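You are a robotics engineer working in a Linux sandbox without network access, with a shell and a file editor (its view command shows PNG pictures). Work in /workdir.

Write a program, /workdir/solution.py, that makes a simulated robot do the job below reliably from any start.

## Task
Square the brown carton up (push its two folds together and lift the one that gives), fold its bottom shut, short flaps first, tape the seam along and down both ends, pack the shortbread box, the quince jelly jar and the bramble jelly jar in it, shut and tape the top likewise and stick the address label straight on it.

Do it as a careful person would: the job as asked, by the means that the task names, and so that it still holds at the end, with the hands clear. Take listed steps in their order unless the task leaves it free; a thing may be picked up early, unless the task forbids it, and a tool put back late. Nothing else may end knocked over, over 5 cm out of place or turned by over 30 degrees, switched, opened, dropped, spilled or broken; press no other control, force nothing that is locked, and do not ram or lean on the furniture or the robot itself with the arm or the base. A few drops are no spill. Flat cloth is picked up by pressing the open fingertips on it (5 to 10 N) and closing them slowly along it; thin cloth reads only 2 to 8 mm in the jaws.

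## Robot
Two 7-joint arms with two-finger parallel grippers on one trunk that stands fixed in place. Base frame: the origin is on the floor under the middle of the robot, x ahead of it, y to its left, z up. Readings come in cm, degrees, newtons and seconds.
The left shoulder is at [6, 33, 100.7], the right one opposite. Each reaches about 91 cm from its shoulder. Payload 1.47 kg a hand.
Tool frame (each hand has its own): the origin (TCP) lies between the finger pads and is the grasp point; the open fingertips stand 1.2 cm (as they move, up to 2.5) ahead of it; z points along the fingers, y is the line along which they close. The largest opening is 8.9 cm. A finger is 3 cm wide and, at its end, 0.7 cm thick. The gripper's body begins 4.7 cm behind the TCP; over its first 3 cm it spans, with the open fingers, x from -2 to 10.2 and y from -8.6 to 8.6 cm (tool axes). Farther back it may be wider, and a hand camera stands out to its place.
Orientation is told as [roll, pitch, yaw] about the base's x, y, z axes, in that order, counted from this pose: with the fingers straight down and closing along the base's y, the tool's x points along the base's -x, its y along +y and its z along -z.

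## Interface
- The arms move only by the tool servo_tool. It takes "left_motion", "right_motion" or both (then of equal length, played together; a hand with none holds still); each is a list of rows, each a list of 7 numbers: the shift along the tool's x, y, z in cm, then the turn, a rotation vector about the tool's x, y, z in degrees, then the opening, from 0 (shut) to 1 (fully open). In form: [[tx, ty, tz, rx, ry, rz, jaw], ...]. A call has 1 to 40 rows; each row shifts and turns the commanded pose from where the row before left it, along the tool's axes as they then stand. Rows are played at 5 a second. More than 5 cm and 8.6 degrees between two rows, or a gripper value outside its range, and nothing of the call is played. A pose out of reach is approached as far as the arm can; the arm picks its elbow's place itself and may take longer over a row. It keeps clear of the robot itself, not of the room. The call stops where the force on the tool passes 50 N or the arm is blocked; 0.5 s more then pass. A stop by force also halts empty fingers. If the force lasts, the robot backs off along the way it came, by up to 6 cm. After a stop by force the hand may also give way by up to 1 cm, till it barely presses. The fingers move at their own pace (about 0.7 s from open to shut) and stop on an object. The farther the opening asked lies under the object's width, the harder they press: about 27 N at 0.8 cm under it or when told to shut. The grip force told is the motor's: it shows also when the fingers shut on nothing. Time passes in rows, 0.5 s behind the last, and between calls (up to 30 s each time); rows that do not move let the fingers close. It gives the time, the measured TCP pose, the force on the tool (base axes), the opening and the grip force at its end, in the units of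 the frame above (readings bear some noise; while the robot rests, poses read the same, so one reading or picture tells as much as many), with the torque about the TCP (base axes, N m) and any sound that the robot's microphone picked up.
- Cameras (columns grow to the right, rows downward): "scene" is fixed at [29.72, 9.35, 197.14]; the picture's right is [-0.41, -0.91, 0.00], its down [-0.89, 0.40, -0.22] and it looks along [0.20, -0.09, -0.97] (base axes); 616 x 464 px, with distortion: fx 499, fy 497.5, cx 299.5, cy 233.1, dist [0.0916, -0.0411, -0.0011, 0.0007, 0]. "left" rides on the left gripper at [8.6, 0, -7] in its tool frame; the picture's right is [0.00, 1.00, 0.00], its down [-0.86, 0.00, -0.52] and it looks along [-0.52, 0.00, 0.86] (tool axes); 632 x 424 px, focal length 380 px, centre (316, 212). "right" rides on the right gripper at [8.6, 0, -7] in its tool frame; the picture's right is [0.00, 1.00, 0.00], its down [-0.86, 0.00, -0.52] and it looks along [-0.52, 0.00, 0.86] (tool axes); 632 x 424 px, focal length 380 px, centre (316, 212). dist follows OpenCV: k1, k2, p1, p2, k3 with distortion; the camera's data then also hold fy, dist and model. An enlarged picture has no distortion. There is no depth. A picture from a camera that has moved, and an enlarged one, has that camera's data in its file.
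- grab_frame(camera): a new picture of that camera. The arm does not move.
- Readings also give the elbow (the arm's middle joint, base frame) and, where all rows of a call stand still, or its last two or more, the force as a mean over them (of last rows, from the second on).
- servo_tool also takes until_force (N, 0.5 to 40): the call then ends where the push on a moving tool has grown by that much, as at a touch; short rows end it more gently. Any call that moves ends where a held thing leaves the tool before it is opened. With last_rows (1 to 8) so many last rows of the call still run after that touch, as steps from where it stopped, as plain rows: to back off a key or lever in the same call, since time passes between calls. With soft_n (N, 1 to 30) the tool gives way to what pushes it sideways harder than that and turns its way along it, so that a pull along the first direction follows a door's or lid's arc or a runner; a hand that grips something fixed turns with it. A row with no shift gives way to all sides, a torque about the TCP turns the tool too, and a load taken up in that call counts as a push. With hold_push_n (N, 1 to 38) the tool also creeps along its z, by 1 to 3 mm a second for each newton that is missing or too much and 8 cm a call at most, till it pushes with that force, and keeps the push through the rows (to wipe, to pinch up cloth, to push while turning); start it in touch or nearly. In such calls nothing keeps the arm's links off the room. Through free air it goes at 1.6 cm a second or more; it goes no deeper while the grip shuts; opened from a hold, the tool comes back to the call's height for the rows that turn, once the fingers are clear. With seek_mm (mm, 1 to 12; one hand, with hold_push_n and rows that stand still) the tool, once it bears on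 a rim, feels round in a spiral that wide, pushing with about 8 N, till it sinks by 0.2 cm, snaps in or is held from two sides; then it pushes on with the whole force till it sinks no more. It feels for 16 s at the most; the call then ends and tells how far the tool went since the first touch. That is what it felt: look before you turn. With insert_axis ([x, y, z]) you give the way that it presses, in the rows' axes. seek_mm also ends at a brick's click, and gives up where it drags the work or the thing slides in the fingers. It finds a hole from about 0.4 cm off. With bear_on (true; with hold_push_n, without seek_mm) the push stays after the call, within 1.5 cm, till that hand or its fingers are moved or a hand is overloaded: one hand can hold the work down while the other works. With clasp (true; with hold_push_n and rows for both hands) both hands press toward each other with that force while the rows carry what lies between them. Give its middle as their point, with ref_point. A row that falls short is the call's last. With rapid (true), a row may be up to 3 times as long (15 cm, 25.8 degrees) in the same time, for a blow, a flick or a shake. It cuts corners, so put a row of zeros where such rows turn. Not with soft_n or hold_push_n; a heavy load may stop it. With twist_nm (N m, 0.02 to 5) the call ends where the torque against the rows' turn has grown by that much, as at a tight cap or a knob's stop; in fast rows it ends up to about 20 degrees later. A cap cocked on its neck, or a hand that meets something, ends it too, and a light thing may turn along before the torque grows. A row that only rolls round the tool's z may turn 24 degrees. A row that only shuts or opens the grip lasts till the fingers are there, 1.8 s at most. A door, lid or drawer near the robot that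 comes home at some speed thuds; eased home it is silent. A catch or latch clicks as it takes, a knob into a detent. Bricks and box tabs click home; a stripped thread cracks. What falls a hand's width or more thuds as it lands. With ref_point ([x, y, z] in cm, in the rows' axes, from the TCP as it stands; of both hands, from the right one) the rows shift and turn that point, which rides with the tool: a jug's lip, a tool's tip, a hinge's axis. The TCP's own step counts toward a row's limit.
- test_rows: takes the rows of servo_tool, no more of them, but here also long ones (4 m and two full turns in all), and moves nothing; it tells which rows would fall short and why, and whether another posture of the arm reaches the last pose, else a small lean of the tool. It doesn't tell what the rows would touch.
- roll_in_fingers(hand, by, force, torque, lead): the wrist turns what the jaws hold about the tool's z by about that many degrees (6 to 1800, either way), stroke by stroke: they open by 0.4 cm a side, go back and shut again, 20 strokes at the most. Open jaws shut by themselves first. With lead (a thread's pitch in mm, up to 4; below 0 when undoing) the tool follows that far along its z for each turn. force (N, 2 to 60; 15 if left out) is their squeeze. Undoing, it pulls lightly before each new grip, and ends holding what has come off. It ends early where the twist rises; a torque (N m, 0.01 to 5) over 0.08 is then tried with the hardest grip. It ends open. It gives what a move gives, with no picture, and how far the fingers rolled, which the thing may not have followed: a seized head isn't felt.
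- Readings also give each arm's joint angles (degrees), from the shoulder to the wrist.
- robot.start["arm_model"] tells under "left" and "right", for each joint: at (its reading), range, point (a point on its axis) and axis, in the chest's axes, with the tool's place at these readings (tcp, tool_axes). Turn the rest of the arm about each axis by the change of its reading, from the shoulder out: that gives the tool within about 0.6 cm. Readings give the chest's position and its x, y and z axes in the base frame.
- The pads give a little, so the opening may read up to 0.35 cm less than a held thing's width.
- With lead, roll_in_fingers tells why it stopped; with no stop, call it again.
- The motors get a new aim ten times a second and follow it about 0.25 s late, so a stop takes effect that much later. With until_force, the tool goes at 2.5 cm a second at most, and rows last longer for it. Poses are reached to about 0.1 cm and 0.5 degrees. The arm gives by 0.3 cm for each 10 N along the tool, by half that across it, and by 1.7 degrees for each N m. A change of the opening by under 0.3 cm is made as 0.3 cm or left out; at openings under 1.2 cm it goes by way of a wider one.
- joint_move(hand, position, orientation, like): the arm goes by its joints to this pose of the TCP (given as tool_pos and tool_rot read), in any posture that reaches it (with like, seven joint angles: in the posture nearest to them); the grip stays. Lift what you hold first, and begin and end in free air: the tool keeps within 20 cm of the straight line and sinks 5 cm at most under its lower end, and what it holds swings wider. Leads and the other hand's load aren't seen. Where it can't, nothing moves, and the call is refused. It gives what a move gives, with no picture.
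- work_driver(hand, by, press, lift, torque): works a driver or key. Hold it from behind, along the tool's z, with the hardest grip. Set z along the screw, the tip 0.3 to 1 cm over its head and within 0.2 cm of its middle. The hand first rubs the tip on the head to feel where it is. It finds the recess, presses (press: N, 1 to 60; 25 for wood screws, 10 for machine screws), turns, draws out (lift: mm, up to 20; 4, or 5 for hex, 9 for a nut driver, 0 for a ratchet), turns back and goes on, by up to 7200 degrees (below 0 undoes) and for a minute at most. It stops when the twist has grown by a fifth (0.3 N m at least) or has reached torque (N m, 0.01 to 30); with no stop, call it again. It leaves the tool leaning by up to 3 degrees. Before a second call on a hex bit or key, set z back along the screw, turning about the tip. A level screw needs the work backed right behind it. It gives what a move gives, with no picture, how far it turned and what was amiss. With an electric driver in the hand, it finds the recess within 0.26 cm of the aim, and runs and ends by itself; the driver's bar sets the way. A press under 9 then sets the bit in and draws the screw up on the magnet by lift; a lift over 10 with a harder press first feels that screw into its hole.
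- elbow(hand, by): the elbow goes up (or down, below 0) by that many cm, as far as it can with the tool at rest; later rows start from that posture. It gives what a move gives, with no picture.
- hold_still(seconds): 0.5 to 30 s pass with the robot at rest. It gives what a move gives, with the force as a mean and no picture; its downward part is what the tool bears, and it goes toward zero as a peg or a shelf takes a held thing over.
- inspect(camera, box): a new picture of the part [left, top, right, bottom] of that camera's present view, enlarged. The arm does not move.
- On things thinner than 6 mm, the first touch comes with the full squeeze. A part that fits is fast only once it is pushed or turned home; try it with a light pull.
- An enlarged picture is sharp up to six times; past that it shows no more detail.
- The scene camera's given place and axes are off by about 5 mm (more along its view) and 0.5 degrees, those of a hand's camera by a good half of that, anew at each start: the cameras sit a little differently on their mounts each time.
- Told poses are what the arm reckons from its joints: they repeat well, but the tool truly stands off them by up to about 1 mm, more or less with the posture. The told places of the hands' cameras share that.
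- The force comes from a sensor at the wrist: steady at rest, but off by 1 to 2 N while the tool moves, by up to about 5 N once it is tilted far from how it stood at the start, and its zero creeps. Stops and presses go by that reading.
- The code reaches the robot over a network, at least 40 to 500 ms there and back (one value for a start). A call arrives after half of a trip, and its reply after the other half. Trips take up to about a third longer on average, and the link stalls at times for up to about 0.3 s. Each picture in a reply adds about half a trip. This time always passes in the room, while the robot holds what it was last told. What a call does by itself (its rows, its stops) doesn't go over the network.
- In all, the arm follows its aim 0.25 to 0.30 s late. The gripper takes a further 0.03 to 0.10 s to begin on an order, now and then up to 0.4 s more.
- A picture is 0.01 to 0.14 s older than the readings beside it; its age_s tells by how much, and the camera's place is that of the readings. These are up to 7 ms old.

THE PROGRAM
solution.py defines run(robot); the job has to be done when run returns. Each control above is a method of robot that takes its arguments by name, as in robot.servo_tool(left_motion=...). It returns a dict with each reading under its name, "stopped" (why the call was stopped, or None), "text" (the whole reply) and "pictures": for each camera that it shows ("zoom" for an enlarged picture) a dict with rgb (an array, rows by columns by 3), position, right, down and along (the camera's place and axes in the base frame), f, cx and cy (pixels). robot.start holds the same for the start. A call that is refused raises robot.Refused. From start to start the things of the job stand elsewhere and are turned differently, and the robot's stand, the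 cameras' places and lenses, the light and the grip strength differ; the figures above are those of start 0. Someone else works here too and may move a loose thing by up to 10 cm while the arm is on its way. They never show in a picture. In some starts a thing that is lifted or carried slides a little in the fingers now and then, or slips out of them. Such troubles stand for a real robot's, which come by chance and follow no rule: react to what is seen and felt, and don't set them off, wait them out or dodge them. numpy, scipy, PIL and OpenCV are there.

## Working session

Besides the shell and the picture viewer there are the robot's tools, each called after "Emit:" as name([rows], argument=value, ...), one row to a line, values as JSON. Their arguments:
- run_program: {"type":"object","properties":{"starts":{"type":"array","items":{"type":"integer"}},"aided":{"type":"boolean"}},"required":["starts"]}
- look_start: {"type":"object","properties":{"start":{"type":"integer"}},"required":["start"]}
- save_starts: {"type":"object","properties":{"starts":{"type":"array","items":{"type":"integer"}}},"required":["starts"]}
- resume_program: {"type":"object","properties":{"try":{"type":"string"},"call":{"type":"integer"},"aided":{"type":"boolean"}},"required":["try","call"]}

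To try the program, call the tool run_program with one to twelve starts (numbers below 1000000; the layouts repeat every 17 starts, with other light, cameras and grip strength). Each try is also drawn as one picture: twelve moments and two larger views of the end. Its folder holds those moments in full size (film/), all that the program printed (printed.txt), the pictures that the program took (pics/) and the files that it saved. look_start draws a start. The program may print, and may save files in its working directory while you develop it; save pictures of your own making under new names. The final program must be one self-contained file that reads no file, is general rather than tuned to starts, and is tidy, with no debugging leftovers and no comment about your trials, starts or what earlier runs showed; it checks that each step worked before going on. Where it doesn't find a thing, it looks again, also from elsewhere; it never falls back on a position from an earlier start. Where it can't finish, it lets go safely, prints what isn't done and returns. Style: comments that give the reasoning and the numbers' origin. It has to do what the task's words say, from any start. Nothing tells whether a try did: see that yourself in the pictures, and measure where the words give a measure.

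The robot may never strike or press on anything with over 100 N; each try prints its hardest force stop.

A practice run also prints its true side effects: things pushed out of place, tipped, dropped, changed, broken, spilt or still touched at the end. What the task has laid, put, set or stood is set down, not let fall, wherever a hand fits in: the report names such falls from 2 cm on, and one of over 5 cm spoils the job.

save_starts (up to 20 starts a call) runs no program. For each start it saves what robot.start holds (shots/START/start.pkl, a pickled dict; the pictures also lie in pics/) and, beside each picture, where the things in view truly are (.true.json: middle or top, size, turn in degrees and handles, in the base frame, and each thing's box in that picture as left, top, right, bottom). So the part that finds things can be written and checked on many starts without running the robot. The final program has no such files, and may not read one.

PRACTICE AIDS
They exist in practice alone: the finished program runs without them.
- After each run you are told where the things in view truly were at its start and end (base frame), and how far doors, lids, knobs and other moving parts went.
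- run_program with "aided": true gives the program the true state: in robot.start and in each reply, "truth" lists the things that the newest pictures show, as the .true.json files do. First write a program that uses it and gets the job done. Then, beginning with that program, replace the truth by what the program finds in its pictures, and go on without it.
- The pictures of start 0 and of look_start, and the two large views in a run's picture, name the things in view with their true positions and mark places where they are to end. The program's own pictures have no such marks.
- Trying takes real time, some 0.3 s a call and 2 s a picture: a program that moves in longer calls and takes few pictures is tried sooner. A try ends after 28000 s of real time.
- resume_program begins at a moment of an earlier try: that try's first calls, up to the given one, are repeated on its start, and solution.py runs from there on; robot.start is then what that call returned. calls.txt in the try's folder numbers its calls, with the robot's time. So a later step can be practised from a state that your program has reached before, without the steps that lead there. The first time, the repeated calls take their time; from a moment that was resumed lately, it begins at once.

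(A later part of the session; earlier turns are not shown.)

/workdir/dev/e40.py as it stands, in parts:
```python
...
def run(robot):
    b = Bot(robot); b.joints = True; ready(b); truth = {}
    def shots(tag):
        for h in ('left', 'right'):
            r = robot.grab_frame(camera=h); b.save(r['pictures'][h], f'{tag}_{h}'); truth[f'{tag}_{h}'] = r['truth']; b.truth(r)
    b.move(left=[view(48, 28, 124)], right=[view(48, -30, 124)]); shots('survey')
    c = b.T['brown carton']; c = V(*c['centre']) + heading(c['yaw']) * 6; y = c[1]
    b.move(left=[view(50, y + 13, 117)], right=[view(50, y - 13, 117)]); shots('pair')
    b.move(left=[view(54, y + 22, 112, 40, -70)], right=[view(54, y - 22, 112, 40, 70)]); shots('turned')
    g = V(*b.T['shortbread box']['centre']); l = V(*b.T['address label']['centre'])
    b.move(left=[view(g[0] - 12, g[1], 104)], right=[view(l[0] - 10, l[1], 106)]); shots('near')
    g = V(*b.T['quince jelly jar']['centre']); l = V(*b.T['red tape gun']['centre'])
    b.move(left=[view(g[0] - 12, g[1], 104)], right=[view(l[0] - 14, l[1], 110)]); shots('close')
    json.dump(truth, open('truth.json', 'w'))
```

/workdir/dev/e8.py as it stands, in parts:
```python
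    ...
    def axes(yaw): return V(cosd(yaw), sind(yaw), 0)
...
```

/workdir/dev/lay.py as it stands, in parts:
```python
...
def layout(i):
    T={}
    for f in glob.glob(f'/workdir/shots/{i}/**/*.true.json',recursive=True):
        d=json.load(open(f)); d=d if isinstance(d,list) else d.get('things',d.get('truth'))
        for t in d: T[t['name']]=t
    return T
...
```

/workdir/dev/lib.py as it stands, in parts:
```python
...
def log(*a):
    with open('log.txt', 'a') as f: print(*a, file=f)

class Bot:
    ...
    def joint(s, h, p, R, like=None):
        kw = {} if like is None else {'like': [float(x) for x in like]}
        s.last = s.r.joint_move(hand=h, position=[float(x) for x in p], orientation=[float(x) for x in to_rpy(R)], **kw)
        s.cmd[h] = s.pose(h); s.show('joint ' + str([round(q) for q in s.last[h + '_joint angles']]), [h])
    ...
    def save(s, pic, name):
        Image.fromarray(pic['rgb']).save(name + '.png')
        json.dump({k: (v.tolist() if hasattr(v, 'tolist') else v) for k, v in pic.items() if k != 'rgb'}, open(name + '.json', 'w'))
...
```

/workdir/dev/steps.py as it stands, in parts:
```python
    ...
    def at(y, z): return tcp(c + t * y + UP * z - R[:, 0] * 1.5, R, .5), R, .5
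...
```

View /workdir/tmp/m.png

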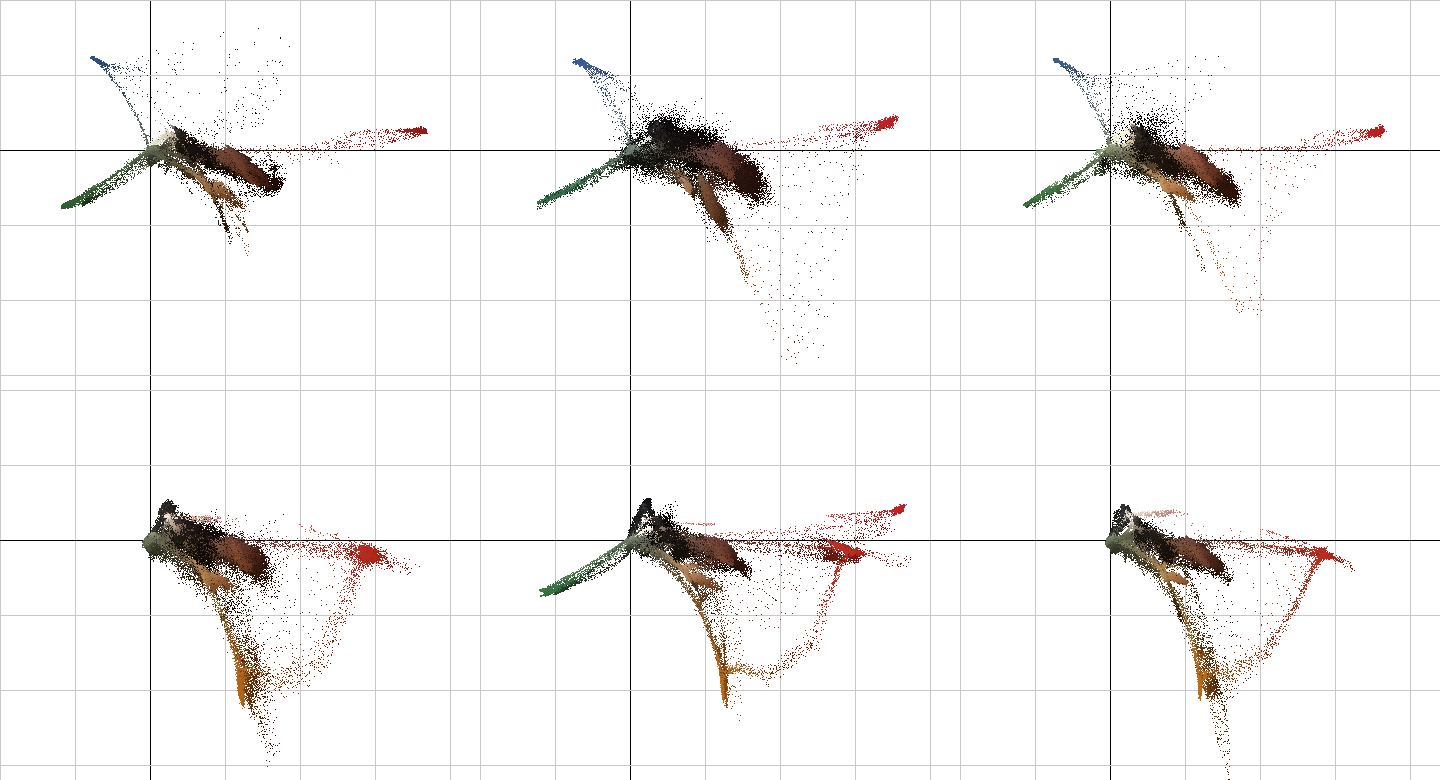

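```bash
mkdir -p /workdir/src && cd /workdir/src && cat > p0_head.py <<'E'
"""Makes up the flat carton, packs it, tapes it and labels it.

Lengths are in cm, angles in degrees and forces in newtons, in the base frame.
The file has four parts: geometry, seeing, moving, and the steps of the job.
"""
import math
import re
from collections import namedtuple

import cv2
import numpy as np
from scipy.spatial.transform import Rotation

# ---------------------------------------------------------------- geometry

X, Y, UP = np.eye(3)
HANDS = ("left", "right")
SHOULDER = {"left": np.array([6, 33, 100.7]), "right": np.array([6, -33, 100.7])}
FINGERS_DOWN = np.diag([-1.0, 1.0, -1.0])  # the tool's axes at roll, pitch and yaw 0

# The carton, measured on it. Its creases lie in the board's inner face.
LENGTH, WIDTH, BOARD, FLAP = 21.0, 12.0, 0.35, 6.1
LONG_WALL, SHORT_WALL = 9.1, 8.4  # the short flaps are creased one board lower at each end
OPEN_END = LONG_WALL / 2 + FLAP  # from the walls' middle to the rim of open flaps
SHUT_END = LONG_WALL / 2 + BOARD  # and to the outside of shut ones
SIDE = WIDTH / 2 + BOARD
END = LENGTH / 2 + BOARD


class Failed(Exception):
    """A step did not work and cannot be made good."""


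def vec(*values):
    return np.array(values, float)


def unit(v):
    return np.asarray(v, float) / np.linalg.norm(v)


def sind(angle):
    return math.sin(math.radians(angle))


def cosd(angle):
    return math.cos(math.radians(angle))


def wrap(angle, period=360):
    return (angle + period / 2) % period - period / 2


def heading(yaw):
    return vec(cosd(yaw), sind(yaw), 0)


def bearing(v):
    return math.degrees(math.atan2(v[1], v[0]))


def flat_distance(a, b):
    return math.hypot(a[0] - b[0], a[1] - b[1])


def turn(axis, angle):
    return cv2.Rodrigues(unit(axis) * math.radians(angle))[0]


def rpy(roll, pitch, yaw):
    return Rotation.from_euler("xyz", [roll, pitch, yaw], degrees=True).as_matrix() @ FINGERS_DOWN


def frame(z, x):
    """Axes with the given z, and x as near to the given one as can be."""
    z = unit(z)
    x = unit(x - z * np.dot(x, z))
    return np.column_stack([x, np.cross(z, x), z])

E
cat > p1_see.py <<'E'

# ---------------------------------------------------------------- seeing
#
# Only the hands' cameras are used: they are the truer ones and can go close.
# Each thing is a set of convex bodies of one colour. Its outline is first slid
# over a plan of the table, and then drawn onto the edges in the pictures.

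PLAN_STEP = 0.5
PLAN_X = np.arange(35, 105, PLAN_STEP)  # all that the arms reach, and a margin
PLAN_Y = np.arange(-100, 100, PLAN_STEP)
MOUNT_ERROR = vec(*[math.radians(0.3)] * 3, *[0.3] * 3)  # of a hand's camera, as specified


class View:
    """A picture with its pixels sorted by colour."""

    def __init__(self, picture, mount):
        self.mount = mount  # turn and shift that correct the camera's told place; shared
        self.eye = vec(*picture["position"])
        self.axes = np.array([picture[k] for k in ("right", "down", "along")], float)
        self.focal, self.centre = picture["f"], vec(picture["cx"], picture["cy"])
        self.size = picture["rgb"].shape[:2]
        # Log ratios of the channels, less those of the green table top, depend neither on
        # the light's strength nor on its cast. The limits lie midway between the colours.
        logs = np.log(cv2.GaussianBlur(picture["rgb"].astype(np.float32), (0, 0), 0.8) + 4)
        light, red, blue = logs[..., 1], logs[..., 0] - logs[..., 1], logs[..., 2] - logs[..., 1]
        top = (abs(red + 0.12) < 0.16) & (abs(blue + 0.2) < 0.22) & (red + blue < -0.12) & (light > 3.8)
        if not top.any():
            top[:] = True
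        light, red, blue = (c - np.median(c[top]) for c in (light, red, blue))
        self.light, self.red, self.blue = light, red, blue
        table = (red > -0.25) & (red - blue < 0.33) & (red + blue < 0.14) & (blue < 0.16) & (light > -1.2)
        dark = (light < -0.9) & (abs(red) < 0.6) & ~table
        scarlet = (red > 0.95) & (blue > -0.45)
        orange = (red > 0.3) & (blue < -0.6)
        white = (light > 0.3) & (red + blue > 0.08) & (red < 0.4)
        self.masks = {
            "table": table,
            "dark": dark,
            "card": (red > 0.15) & (red < 0.9) & (blue < -0.42 * red) & (red - blue > 0.33),
            "gun": scarlet | orange,
            "red": scarlet,
            "blue": (blue > 0.3) & (red < -0.1),
            "green": (red < -0.25) & (blue < 0),
            "white": white,
        }
        for name in ("green", "white"):  # these bear print, which counts as part of them
            mask = self.masks[name].astype(np.uint8)
            rims, _ = cv2.findContours(mask, cv2.RETR_EXTERNAL, cv2.CHAIN_APPROX_SIMPLE)
            self.masks[name] = cv2.drawContours(mask, rims, -1, 1, cv2.FILLED) > 0

    def project(self, points, mount=None):
        mount = self.mount if mount is None else mount
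        local = (points - self.eye) @ self.axes.T
        local = local + np.cross(mount[:3], local) + mount[3:]
        return self.centre - 0.5 + self.focal * local[..., :2] / np.maximum(local[..., 2:], 1)

    def sample(self, image, pixels):
        """The image at these pixels; zero outside the picture."""
        return cv2.remap(image.astype(np.float32), pixels.astype(np.float32), None, cv2.INTER_LINEAR)

    def plan(self, image, height):
        """The image laid onto the plan's grid at that height."""
        grid = np.dstack(np.broadcast_arrays(PLAN_X[:, None], PLAN_Y[None], height))
        return self.sample(image, self.project(grid))


def slab(corner, *edges):
    return np.array([corner + i * edges[0] + j * edges[1] + k * edges[2]
                     for i in (0, 1) for j in (0, 1) for k in (0, 1)])


def block(middle, size):
    return slab(vec(*middle) - vec(*size) / 2, *np.diag(size))


def drum(middle, radius, low, high):
    return np.array([vec(*middle, z) + heading(a) * radius for a in range(0, 360, 15) for z in (low, high)])


def carton_bodies(skew, first, second):
    """The twelve panels: x along the carton, z toward the first end, origin between the walls.

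    skew is the angle between the walls; first and second are how far the flaps of the two
    ends are folded in, in the order front (-y), +x, back, -x.
    """
    across = heading(skew) * WIDTH
    start = -X * LENGTH / 2 - Y * WIDTH / 2
    corners = [start, start + X * LENGTH, start + X * LENGTH + across, start + across]
    bodies = []
    for i in range(4):
        a, b = corners[i], corners[(i + 1) % 4]
        along = unit(b - a)
        out = vec(along[1], -along[0], 0)
        height, inset = (SHORT_WALL, 0.3) if i % 2 else (LONG_WALL, 0.0)
        bodies.append(slab(a - UP * height / 2, b - a, UP * height, out * BOARD))
        for end, angle in ((UP, first[i]), (-UP, second[i])):
            bodies.append(slab(a + along * inset + end * height / 2, b - a - 2 * inset * along,
                               (end * cosd(angle) - out * sind(angle)) * FLAP,
                               (out * cosd(angle) + end * sind(angle)) * BOARD))
    return bodies


# bodies(*form) gives the bodies over the origin on the table. form holds the expected values
# of what may bend, slack their spread. level is the height at which the plan is searched,
# period the turn after which the thing looks the same (0 if round).
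Shape = namedtuple("Shape", "colour bodies level period form slack", defaults=((), ()))
Found = namedtuple("Found", "at yaw form match")


def lying(skew, slack, far_shut=False):
    """The carton on a long wall, its origin under that wall's middle; form: skew, flaps."""
    def bodies(skew, *flaps):
        onto_side = np.array([[1, 0, 0], [0, 0, -1], [0, 1, 0]])
        return [b @ onto_side.T + UP * SIDE for b in carton_bodies(skew, flaps[:4], flaps[4:])]
    flaps = [0] * 4 + [90 * far_shut] * 4
    return Shape("card", bodies, 0.5 + 6 * sind(skew), 360 if far_shut or skew < 80 else 180,
                 (skew, *flaps), (slack, *[0.1 + slack / 4] * 8))


def standing(foot, long=0, short=0, slack=6):
    """The carton on an end, foot under the walls' middle; form: skew, upper flaps, lower flaps."""
    def bodies(skew, *flaps):
        return [b - X * WIDTH / 2 * cosd(skew) + UP * foot for b in carton_bodies(skew, flaps[:4], flaps[4:])]
    lower, give = (90, 0.1) if foot == SHUT_END else (0, 2)
    return Shape("card", bodies, foot, 180, (90, long, short, long, short, *[lower] * 4),
                 (1.5, *[slack] * 4, *[give] * 4))


# The other things, measured on them. The gun's origin is under the middle of its handle.
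LABEL_HEIGHT = 7.5
FLAT = lying(2, 0.5)
GUN = Shape("gun", lambda: [block((0.45, 0, 2.9), (12.5, 2.0, 2.6)), drum((12.8, 2.8), 5.35, 1.0, 5.8)], 4, 360)
LABEL = Shape("white", lambda z: [block((0, 0, z), (10, 5.6, 0.02))], LABEL_HEIGHT, 180, (LABEL_HEIGHT,), (0.1,))
SHORTBREAD = Shape("green", lambda: [block((0, 0, 2.25), (11, 5, 4.5))], 3, 180)
QUINCE, BRAMBLE = (Shape(c, lambda: [drum((0, 0), 2.25, 5.0, 6.0)], 5.5, 0) for c in ("red", "blue"))


def placed(shape, table, x, y, yaw, *form):
    spin = turn(UP, yaw).T
    return [b @ spin + vec(x, y, table) for b in shape.bodies(*form)]


def silhouette(size, outlines):
    mask = np.zeros(size, np.uint8)
    for points in outlines:
        cv2.fillConvexPoly(mask, cv2.convexHull(np.round(points * 16).astype(np.int32)), 1, shift=4)
    return mask


def search_plan(views, shape, table, guess, yaws, radius):
    """The x, y and yaw at which the thing's colour best fills its outline and ends at it."""
    level = table + shape.level
    evidence = []
    for view in views:
        mine = view.masks[shape.colour]
        hidden = view.masks["dark"] & ~mine & (shape.colour != "white")  # behind a finger
        evidence.append(view.plan(np.where(mine, 1, -1) * ~hidden, level))
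    allowed = np.hypot(PLAN_X[:, None] - guess[0], PLAN_Y[None] - guess[1]) < radius
    half = 60  # cells; the flat carton reaches 25 cm from its origin
    best = (-np.inf,)
    for yaw in yaws:
        bodies = placed(shape, table, *guess[:2], yaw, *shape.form)
        score = 0
        for view, seen in zip(views, evidence):
            cast = [view.eye + (b - view.eye) * (level - view.eye[2]) / (b[:, 2:] - view.eye[2]) for b in bodies]
            inner = silhouette((2 * half + 1,) * 2, [(c[:, 1::-1] - guess[1::-1]) / PLAN_STEP + half for c in cast])
            ring = cv2.dilate(inner, np.ones((5, 5), np.uint8)) - inner
            pattern = (inner / inner.sum() - ring / ring.sum()).astype(np.float32)
            score = score + cv2.filter2D(seen, -1, pattern, borderType=cv2.BORDER_CONSTANT)
        i, j = np.unravel_index(np.argmax(np.where(allowed, score, -np.inf)), allowed.shape)
        best = max(best, (score[i, j], PLAN_X[i], PLAN_Y[j], yaw))
    return vec(*best[1:])


def edge_matches(view, shape, bodies, span):
    """Points on the outline (as weights on the bodies' corners), their outward normals, and how
    many pixels out from each the picture's edge lies (nan where there is none within span)."""
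    outlines = [view.project(b) for b in bodies]
    corners = np.vstack(outlines)
    weights, normals, first = [], [], 0
    for points in outlines:
        hull = cv2.convexHull(points.astype(np.float32), returnPoints=False).ravel() + first
        for i, j in zip(hull, np.roll(hull, -1)):
            step = corners[j] - corners[i]
            count = int(np.clip(np.linalg.norm(step) / 4 + 0.5, 0, 100))
            for share in (np.arange(count) + 0.5) / max(count, 1):
                row = np.zeros(len(corners))
                row[[i, j]] = 1 - share, share
                weights.append(row)
                normals.append(unit(step) @ [[0, -1], [1, 0]])
        first += len(points)
    weights, normals = np.reshape(weights, (-1, len(corners))), np.reshape(normals, (-1, 2))
    if len(weights):
        beyond = (weights @ corners)[:, None] + normals[:, None] * vec(2, 4)[:, None]
        free = view.sample(1 - silhouette(view.size, outlines), beyond).min(1) > 0.6
        weights, normals = weights[free], normals[free]
    if not len(weights):
        return weights, normals, np.zeros(0)
    steps = np.arange(-span - 3, span + 4.0)
    lines = (weights @ corners)[:, None] + normals[:, None] * steps[:, None]
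    mine = view.sample(view.masks[shape.colour], lines)
    # Card and gun shade off into floor and each other, so only their edges against the
    # table count; there the edge is where the table begins, since cut board looks dark.
    rest = view.masks["table"] if shape.colour in ("card", "gun") else ~view.masks[shape.colour]
    rest = view.sample(rest, lines)
    edge = ((rest[:, 3:-3] < 0.5) & (rest[:, 4:-2] >= 0.5) & (rest[:, 6:] >= 0.5)
            & (np.maximum(mine[:, :-6], mine[:, 2:-4]) > 0.5))
    where = steps[3:-3] + (0.5 - rest[:, 3:-3]) / np.maximum(rest[:, 4:-2] - rest[:, 3:-3], 1e-3)
    where = np.where(edge, where, np.inf)
    offsets = where[np.arange(len(where)), np.argmin(abs(where), 1)]
    return weights, normals, np.where(np.isfinite(offsets), offsets, np.nan)


def fit(views, shape, table, pose, mounts=()):
    """Draws the outline onto the pictures' edges by robust least squares, from pose on.

    The given camera mounts are fitted along with it and corrected in place. The result's
    match is the share of the outline in view that ends within two pixels of an edge.
    """
    own = 3 + len(shape.form)
    values = np.concatenate([pose, shape.form, *mounts])
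    prior = np.concatenate([pose, shape.form, np.zeros(6 * len(mounts))])
    spread = np.concatenate([[5, 5, 20], shape.slack, *[MOUNT_ERROR] * len(mounts)])

    def projected(values):
        corners = np.vstack(placed(shape, table, *values[:own]))
        trial = {id(m): values[own + 6 * k:own + 6 * k + 6] for k, m in enumerate(mounts)}
        return [view.project(corners, trial.get(id(view.mount))) for view in views]

    for span in (18, 14, 10, 7, 5, 4, 3, 3):
        bodies = placed(shape, table, *values[:own])
        matches = [edge_matches(view, shape, bodies, span) for view in views]
        offsets = np.concatenate([m[2] for m in matches])
        seen = np.isfinite(offsets)
        if seen.sum() < 12:
            return Found(vec(*values[:2], table), values[2], values[3:own], 0.0)

        def outward(values):
            return np.concatenate([np.sum(w @ p * n, 1) for (w, n, _), p in zip(matches, projected(values))])[seen]

        base = outward(values)
        slope = np.array([outward(values + d) - base for d in np.diag(spread * 1e-3)]).T * 1e3
        step = np.zeros(len(values))
        for _ in range(4):
            # Neighbours on one edge share their error, so each counts as good to 2 pixels only.
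            trust = 1 / (1 + ((offsets[seen] - slope @ step) / (span / 3)) ** 2) / 2 ** 2
            step = np.linalg.solve(slope.T * trust @ slope + np.eye(len(step)),
                                   slope.T * trust @ offsets[seen] + (prior - values) / spread)
        values = values + step * spread
        for k, mount in enumerate(mounts):
            mount[:] = values[own + 6 * k:own + 6 * k + 6]
    return Found(vec(*values[:2], table), values[2], values[3:own], np.mean(abs(offsets) < 2))


def find(views, shape, table, guess, yaw=0, radius=200, yaw_range=180):
    """Looks for the thing within radius of guess and yaw_range of yaw."""
    reach = min(yaw_range, shape.period / 2)
    x, y, yaw = search_plan(views, shape, table, guess, yaw + np.arange(-reach, reach + 1, 10), radius)
    yaws = yaw + np.arange(-6, 7, 3) if shape.period else [0]
    return fit(views, shape, table, search_plan(views, shape, table, vec(x, y), yaws, 5))

E
cat > /workdir/dev/vt.py <<'E'
import sys, json, time, numpy as np
from PIL import Image
exec(open('/workdir/src/p0_head.py').read()); exec(open('/workdir/src/p1_see.py').read())
def load(f, mount):
    d=json.load(open(f+'.json')); d['rgb']=np.array(Image.open(f+'.png').convert('RGB')); v=View(d,mount); v.rgb=d['rgb']; return v
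def draw(v, shape, f, table=74):
    im=v.rgb.copy()
    bodies=placed(shape,table,*f.at[:2],f.yaw,*f.form)
    w,n,o=edge_matches(v,shape,bodies,3); p=w@v.project(np.vstack(bodies))
    for q,k in zip(p,o): cv2.circle(im,(int(round(q[0])),int(round(q[1]))),1,(0,255,255) if abs(k)<2 else (255,0,255),-1)
    v.rgb=im; return im
def classes(v):
    im=np.full((*v.size,3),128,np.uint8)
    for k,c in dict(table=(0,90,0),dark=(0,0,0),card=(200,150,80),gun=(255,120,0),red=(255,0,0),blue=(0,0,255),green=(0,255,0),white=(255,255,255)).items(): im[v.masks[k]]=c
    return im
def sheet(ims, cols=2, scale=1):
    ims=[cv2.resize(i,None,fx=scale,fy=scale,interpolation=cv2.INTER_AREA) for i in ims]
    while len(ims)%cols: ims.append(ims[0]*0)
    Image.fromarray(np.vstack([np.hstack(ims[i:i+cols]) for i in range(0,len(ims),cols)])).save('/workdir/tmp/m.png')
E
cat > /workdir/dev/v1.py <<'E'
exec(open('/workdir/dev/vt.py').read())
sys.path.insert(0,'/workdir/dev'); from lay import layout
ims=[]
for s in (17,5,12,7):
    d=f'/workdir/runs/059_start{s}/'; T=layout(s%17); M={h:np.zeros(6) for h in HANDS}
    vs=[load(d+'survey_'+h,M[h]) for h in HANDS]
    for n,sh,kw in (('brown carton',FLAT,dict(yaw=-90,yaw_range=80)),('red tape gun',GUN,{}),('address label',LABEL,{}),('shortbread box',SHORTBREAD,{}),('quince jelly jar',QUINCE,{}),('bramble jelly jar',BRAMBLE,{})):
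        t0=time.time(); f=find(vs,sh,74,vec(65,0),**kw)
        t=T.get(n); c=t and (t['handles'][0] if 'gun' in n else t['centre'])
        print(s,n,f.at.round(2),round(f.yaw,1),round(f.match,2),'true',c,t and t['yaw'],f'{time.time()-t0:.1f}s')
        for v in vs: draw(v,sh,f)
    if s in(5,7): ims+=[v.rgb for v in vs]+[classes(v) for v in vs]
sheet(ims,2,.9)
E
cd /workdir; python dev/v1.py
```

```text
17 brown carton [69.66 10.86 74.  ] -92.8 0.8 true [69.4, 10.8, 74.2] -93.0 0.5s
17 red tape gun [ 81.38 -10.35  74.  ] -129.0 0.12 true [62.7, -26.3, 76.9] 5.0 0.5s
17 address label [ 62.86 -43.22  74.  ] 14.8 1.0 true [62.9, -43.2, 81.5] -75.0 0.3s
17 shortbread box [64.73 41.27 74.  ] 17.2 0.69 true [64.6, 41.2, 76.2] -163.0 0.3s
17 quince jelly jar [55.55 31.82 74.  ] 0.0 1.0 true [55.6, 31.9, 77.0] -65.0 0.1s
17 bramble jelly jar [71.7  27.94 74.  ] 1.1 1.0 true [71.6, 27.9, 77.0] -4.0 0.1s
5 brown carton [ 65.57 -17.29  74.  ] -130.3 0.65 true [65.4, -17.5, 74.2] -130.0 0.5s
5 red tape gun [ 62.67 -55.98  74.  ] 6.0 0.55 true None None 0.4s
5 address label [66.78  5.09 74.  ] 68.2 0.19 true [65.4, -68.9, 81.5] -94.0 0.2s
5 shortbread box [69.44  5.91 74.  ] 61.9 0.81 true [69.1, 5.6, 76.2] -119.0 0.2s
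5 quince jelly jar [58.54  1.94 74.  ] 0.5 0.62 true [58.1, 1.5, 77.0] -50.0 0.1s
5 bramble jelly jar [58.17 17.18 74.  ] -0.0 1.0 true [57.8, 17.1, 77.0] -154.0 0.1s
12 brown carton [63.19  5.53 74.  ] -93.6 0.58 true None None 0.5s
12 red tape gun [ 80.87 -10.16  74.  ] -127.6 0.14 true None None 0.5s
12 address label [ 76.65 -39.8   74.  ] 6.4 1.0 true [76.6, -40.1, 81.5] -84.0 0.3s
12 shortbread box [80.24 30.65 74.  ] 84.3 0.69 true [80.2, 31.0, 76.2] -96.0 0.2s
12 quince jelly jar [64.87 27.   74.  ] -3.4 1.0 true [64.6, 27.2, 77.0] -2.0 0.1s
12 bramble jelly jar [60.13 40.57 74.  ] 1.8 1.0 true [59.7, 41.1, 77.0] 84.0 0.1s
7 brown carton [61.98 20.4  74.  ] -75.7 0.63 true [61.8, 20.3, 74.2] -75.0 0.5s
7 red tape gun [66.82 -2.48 74.  ] -63.9 0.14 true [62.7, -16.3, 76.9] 5.0 0.4s
7 address label [ 66.52 -31.99  74.  ] -34.8 1.0 true [66.7, -32.0, 81.5] -125.0 0.2s
7 shortbread box [75.71 40.48 74.  ] -25.4 0.66 true [75.4, 40.4, 76.2] -26.0 0.2s
7 quince jelly jar [ 74.73 -11.56  74.  ] -1.3 0.34 true [62.7, 39.0, 77.0] -6.0 0.1s
7 bramble jelly jar [58.22 55.75 74.  ] -2.2 0.96 true [57.9, 55.7, 77.0] -175.0 0.1s
```

View /workdir/tmp/m.png

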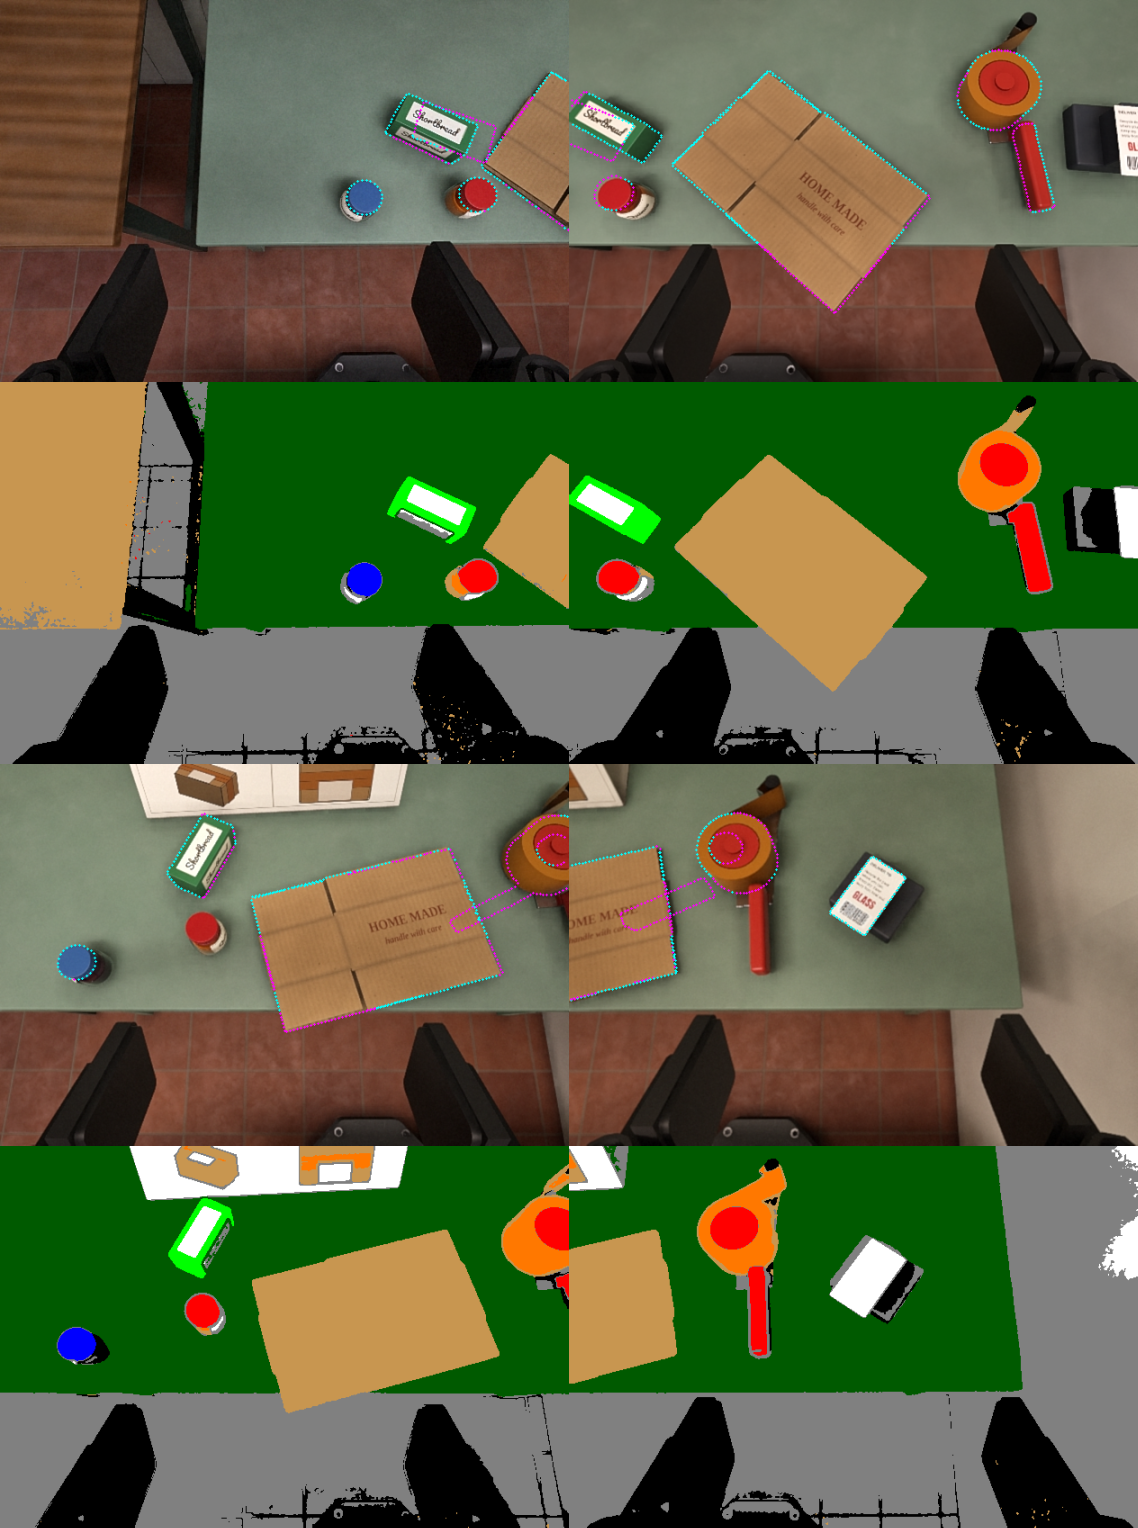

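```bash
cd /workdir; python - <<'E'
import re
p='src/p1_see.py'; s=open(p).read()
s=s.replace('''        scarlet = (red > 0.95) & (blue > -0.45)
        orange = (red > 0.3) & (blue < -0.6)
''','')
s=s.replace('''            "gun": scarlet | orange,
            "red": scarlet,
''','''            "red": (red > 0.95) & (blue > -0.45) & (light > -1.9),
''')
s=s.replace('''GUN = Shape("gun", lambda: [block((0.45, 0, 2.9), (12.5, 2.0, 2.6)), drum((12.8, 2.8), 5.35, 1.0, 5.8)], 4, 360)''','''GUN = Shape("red", lambda: [block((0.45, 0, 2.9), (12.5, 2.0, 2.6)), drum((12.8, 2.8), 3.1, 5.7, 5.9)], 5, 360)''')
s=s.replace('''    # Card and gun shade off into floor and each other, so only their edges against the
    # table count; there the edge is where the table begins, since cut board looks dark.
    rest = view.masks["table"] if shape.colour in ("card", "gun") else ~view.masks[shape.colour]''','''    # Card is too like the floor and the tape, so only its edges against the table count.
    rest = view.masks["table"] if shape.colour == "card" else ~view.masks[shape.colour]''')
s=s.replace('''        evidence.append(view.plan(np.where(mine, 1, -1) * ~hidden, level))
''','''        evidence.append(view.plan(np.where(mine, 1, -1) * ~hidden, level))
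    witnesses = np.maximum(1, cv2.blur(sum(view.plan(np.ones(view.size), level) for view in views), (11, 11)))
''')
s=s.replace("score = score + cv2.filter2D(seen, -1, pattern, borderType=cv2.BORDER_CONSTANT)","score = score + cv2.filter2D(seen, -1, pattern, borderType=cv2.BORDER_CONSTANT) / witnesses")
open(p,'w').write(s)
E
cat > dev/v2.py <<'E'
exec(open('/workdir/dev/vt.py').read())
sys.path.insert(0,'/workdir/dev'); from lay import layout
ims=[]
for s in (17,5,12):
    d=f'/workdir/runs/059_start{s}/'; T=layout(s%17); M={h:np.zeros(6) for h in HANDS}
    for l in json.load(open(d+'truth.json')).values():
        for t in l: T[t['name']]=t
    V={(n,h):load(d+n+'_'+h,M[h]) for h in HANDS for n in ('survey','pair','turned','near','close')}
    def report():
        for n,sh,keys in (('red tape gun',GUN,[('survey','right'),('close','right')]),('address label',LABEL,[('survey','right'),('near','right')]),('shortbread box',SHORTBREAD,[('survey','left'),('near','left')]),('quince jelly jar',QUINCE,[('survey','left'),('close','left')]),('bramble jelly jar',BRAMBLE,[('survey','left')])):
            t=T.get(n); c=t and (t['handles'][0] if 'gun' in n else t['centre']); o=''
            for k in keys:
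                f=find([V[k]],sh,74,vec(65,0)); o+=f' | {(f.at[:2]-(c[:2] if c else 0)).round(2)} {wrap(f.yaw-(t["yaw"] if t else 0),90) if sh.period else 0:.1f} m{f.match:.2f}'
                if M['left'].any(): draw(V[k],sh,f)
            print('  ',n,o)
    vs=[V[n,h] for h in HANDS for n in ('pair','turned','survey')]
    f=find(vs,FLAT,74,vec(65,0),yaw=-90,yaw_range=80); print(s,f.at.round(2),round(f.yaw,1),f.match, T['brown carton']['centre'],T['brown carton']['yaw']); report()
    t0=time.time(); f=fit(vs,FLAT,74,vec(*f.at[:2],f.yaw),list(M.values())); print(s,f.at.round(2),round(f.yaw,1),f.match,f.form.round(1),time.time()-t0)
    for m in M.values(): print(np.degrees(m[:3]).round(2),m[3:].round(2))
    report()
    if s==17: ims+=[draw(V[n,h],FLAT,f) for n in ('pair','turned','close') for h in HANDS]
sheet(ims,2,1)
E
python dev/v2.py
```

```text
17 [69.47 10.85 74.  ] -92.9 0.7490406753645433 [69.4, 10.8, 74.2] -93.0
   red tape gun  | [0.56 0.25] 0.5 m0.75 | [-0.37  0.01] 0.0 m0.68
   address label  | [-0.04 -0.02] -0.2 m1.00 | [-0.12  0.1 ] 0.0 m0.82
   shortbread box  | [0.13 0.07] 0.2 m0.69 | [0.2  0.07] 0.1 m0.98
   quince jelly jar  | [-0.05 -0.08] 0.0 m1.00 | [-0.03  0.06] 0.0 m1.00
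   bramble jelly jar  | [0.1  0.04] 0.0 m1.00
17 [69.26 10.87 74.  ] -92.4 0.8857345635202271 [ 1.7  0.1 -0.   0.1 -0.   0.  -0.  -0.1  0. ] 0.7811644077301025
[ 0.37  0.18 -0.34] [-0.11  0.06 -0.42]
[ 0.18 -0.21  0.27] [ 0.14  0.15 -0.79]
   red tape gun  | [0.15 0.12] 0.7 m0.75 | [0.39 0.12] 0.3 m0.73
   address label  | [-0.01  0.19] 0.1 m1.00 | [0.02 0.18] 0.4 m1.00
   shortbread box  | [-0.1  -0.07] -0.0 m0.68 | [0.   0.07] -0.5 m0.78
   quince jelly jar  | [-0.23 -0.06] 0.0 m1.00 | [-0.26 -0.02] 0.0 m1.00
   bramble jelly jar  | [-0.33  0.  ] 0.0 m1.00
5 [ 65.54 -17.36  74.  ] -130.4 0.548339483394834 [65.4, -17.5, 74.2] -130.0
   red tape gun  | [0.29 0.55] 0.9 m0.78 | [13.47 16.54] -22.4 m0.15
   address label  | [-0.    0.77] -0.8 m1.00 | [0.18 0.17] -0.4 m1.00
   shortbread box  | [0.32 0.37] 0.4 m0.69 | [ 0.09 -0.12] 0.8 m0.46
   quince jelly jar  | [0.5  0.46] 0.0 m0.96 | [ 0.1  -0.12] 0.0 m0.83
   bramble jelly jar  | [0.37 0.08] 0.0 m1.00
5 [ 65.48 -17.41  74.  ] -130.0 0.6656782802075611 [ 2.1  0.   0.  -0.  -0.  -0.   0.  -0.   0.1] 0.8457851409912109
[ 0.03 -0.08 -0.35] [ 0.08 -0.29  0.43]
[-0.14 -0.08 -0.  ] [-0.05 -0.19  0.17]
   red tape gun  | [0.24 0.33] 0.5 m0.79 | [13.26 16.49] -22.2 m0.14
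   address label  | [-0.06  0.48] -0.9 m1.00 | [0.03 0.08] -0.4 m1.00
   shortbread box  | [-0.06  0.16] 0.0 m0.75 | [-0.06 -0.02] 0.5 m0.65
   quince jelly jar  | [-0.01  0.28] 0.0 m0.96 | [-0.14 -0.07] 0.0 m0.96
   bramble jelly jar  | [-0.03  0.02] 0.0 m1.00
12 [63.14  5.58 74.  ] -93.4 0.42211404728789986 [63.1, 5.5, 74.2] -93.0
   red tape gun  | [0.35 0.35] 0.5 m0.79 | [0.6  0.33] 0.1 m0.70
   address label  | [0.05 0.3 ] 0.4 m1.00 | [0.04 0.38] 0.5 m1.00
   shortbread box  | [ 0.04 -0.35] 0.3 m0.69 | [0.15 0.04] -0.3 m0.50
   quince jelly jar  | [ 0.27 -0.2 ] 0.0 m1.00 | [ 0.13 -0.31] 0.0 m0.67
   bramble jelly jar  | [ 0.43 -0.53] 0.0 m1.00
12 [63.16  5.49 74.  ] -93.4 0.6436058700209644 [ 1.7  0.   0.   0.  -0.  -0.1 -0.  -0.  -0. ] 0.7812056541442871
[ 0.2   0.1  -0.02] [ 0.14 -0.23  0.73]
[-0.08 -0.16  0.06] [-0.06  0.04 -0.28]
   red tape gun  | [0.35 0.13] 0.4 m0.79 | [0.59 0.18] 0.1 m0.73
   address label  | [0.1  0.17] 0.4 m1.00 | [0.13 0.25] 0.5 m1.00
   shortbread box  | [-0.1 -0.1] -0.0 m0.72 | [-0.01  0.01] -0.3 m0.68
   quince jelly jar  | [-0.06  0.01] 0.0 m1.00 | [-0.05 -0.02] 0.0 m0.94
   bramble jelly jar  | [ 0.05 -0.11] 0.0 m1.00
```

View /workdir/tmp/m.png

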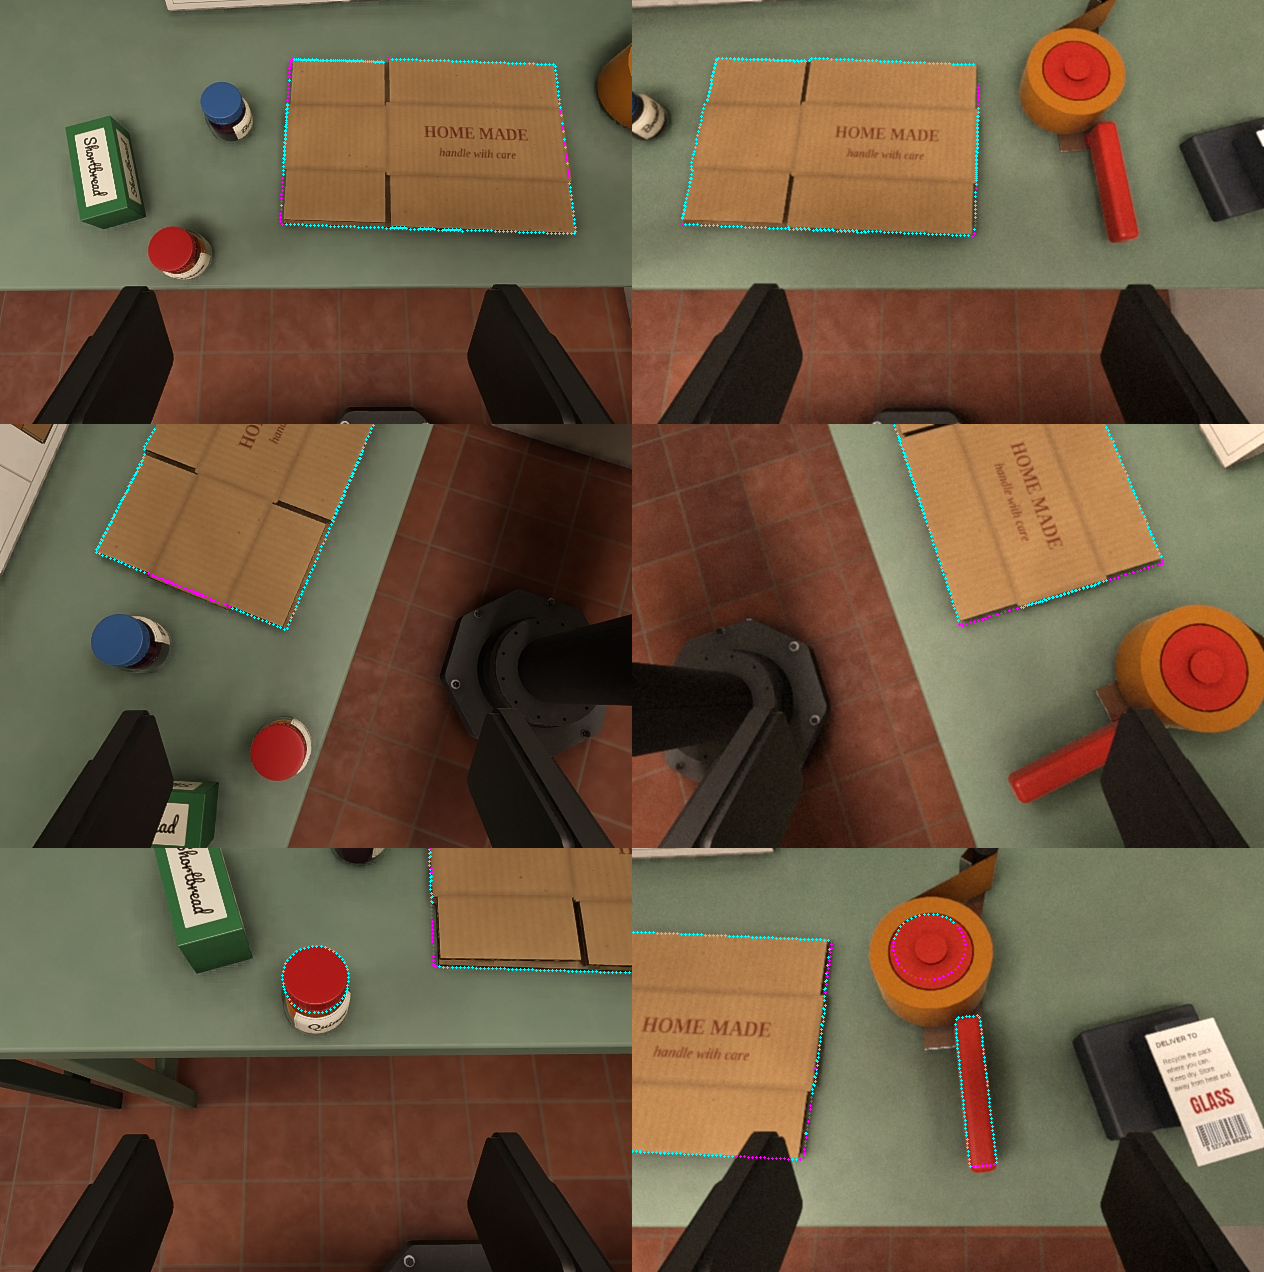

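```bash
cd /workdir; cat > dev/v3.py <<'E'
exec(open('/workdir/dev/vt.py').read())
sys.path.insert(0,'/workdir/dev'); from lay import layout
def cb(skew, eL,eS,iL,iS,fL,fS):
    across = heading(skew) * WIDTH
    start = -X * LENGTH / 2 - Y * WIDTH / 2
    corners = [start, start + X * LENGTH, start + X * LENGTH + across, start + across]
    bodies = []
    for i in range(4):
        a, b = corners[i], corners[(i + 1) % 4]
        along = unit(b - a); out = vec(along[1], -along[0], 0)
        height, inset,e,F = (SHORT_WALL, iS,eS,fS) if i % 2 else (LONG_WALL, iL,eL,fL)
        bodies.append(slab(a - UP * height / 2-along*e, b - a+2*e*along, UP * height, out * BOARD))
        for end in (UP,-UP):
            bodies.append(slab(a + along * inset + end * height / 2, b - a - 2 * inset * along, end*F, out*BOARD))
    o = np.array([[1, 0, 0], [0, 0, -1], [0, 1, 0]])
    return [b @ o.T + UP * SIDE for b in bodies]
F2=Shape('card',cb,.5,360,(2,0,0,.3,.3,6.1,6.1),(.5,.3,.3,.3,.3,.1,.3))
G2=Shape('red',lambda u0,u1,w,z0,z1,hu,hv,r,hz:[block(((u0+u1)/2,0,(z0+z1)/2),(u1-u0,w,z1-z0)),drum((hu,hv),r,hz-.05,hz+.05)],5,360,(-6.1,6.7,2,1.6,4.2,12.8,2.8,3.7,5.8),(.3,.3,.3,.5,.5,.3,.3,.4,.3))
ims=[]
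for s in (17,5,12):
    d=f'/workdir/runs/059_start{s}/'; T=layout(s%17); M={h:np.zeros(6) for h in HANDS}
    for l in json.load(open(d+'truth.json')).values():
        for t in l: T[t['name']]=t
    V={(n,h):load(d+n+'_'+h,M[h]) for h in HANDS for n in ('survey','pair','turned','near','close')}
    vs=list(V.values())
    f=find(vs,FLAT,74,vec(65,0),yaw=-90,yaw_range=80)
    f=fit(vs,F2,74,vec(*f.at[:2],f.yaw),list(M.values())); print(s,f.at.round(2),round(f.yaw,1),round(f.match,2),f.form.round(2),T['brown carton']['centre'])
    for m in M.values(): print(np.degrees(m[:3]).round(2),m[3:].round(2))
    g=find([V['survey','right']],GUN,74,vec(65,0)); g=fit([V[n,'right'] for n in ('survey','pair','turned','near','close')],G2,74,vec(*g.at[:2],g.yaw)); print('gun',g.at.round(2),round(g.yaw,1),round(g.match,2),g.form.round(2))
    if s==12: ims+=[draw(V[n,h],F2,f) for n in ('pair','turned') for h in HANDS]; [draw(V[n,'right'],G2,g) for n in ('pair','turned')]
sheet(ims,2,1)
E
python dev/v3.py
```

```text
17 [69.42 10.9  74.  ] -92.7 0.99 [1.78 0.18 0.15 0.2  0.23 6.15 6.11] [69.4, 10.8, 74.2]
[ 0.14  0.1  -0.64] [ 0.12  0.07 -0.47]
[ 0.05 -0.12  0.04] [ 0.05  0.03 -0.66]
gun [ 62.97 -26.19  74.  ] 5.2 0.93 [-6.03  6.78  1.86  1.63  4.31 12.65  2.69  3.56  5.43]
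5 [ 65.46 -17.45  74.  ] -130.0 0.72 [1.69 0.13 0.09 0.23 0.26 6.12 6.04] [65.4, -17.5, 74.2]
[ 0.07 -0.2  -0.33] [ 0.19 -0.31  0.45]
[-0.21 -0.28  0.01] [ 0.07 -0.29  0.33]
gun [ 62.98 -56.19  74.  ] 4.9 0.9 [-6.06  6.77  1.89  1.62  4.17 12.69  2.71  3.61  5.32]
12 [100.5   4.   74. ] -90.0 0.0 [2.  0.  0.  0.3 0.3 6.1 6.1] [63.1, 5.5, 74.2]
[0. 0. 0.] [0. 0. 0.]
[0. 0. 0.] [0. 0. 0.]
gun [ 63.02 -25.98  74.  ] 5.2 0.74 [-6.1   6.78  1.91  1.91  4.42 12.71  2.69  3.57  5.57]
```

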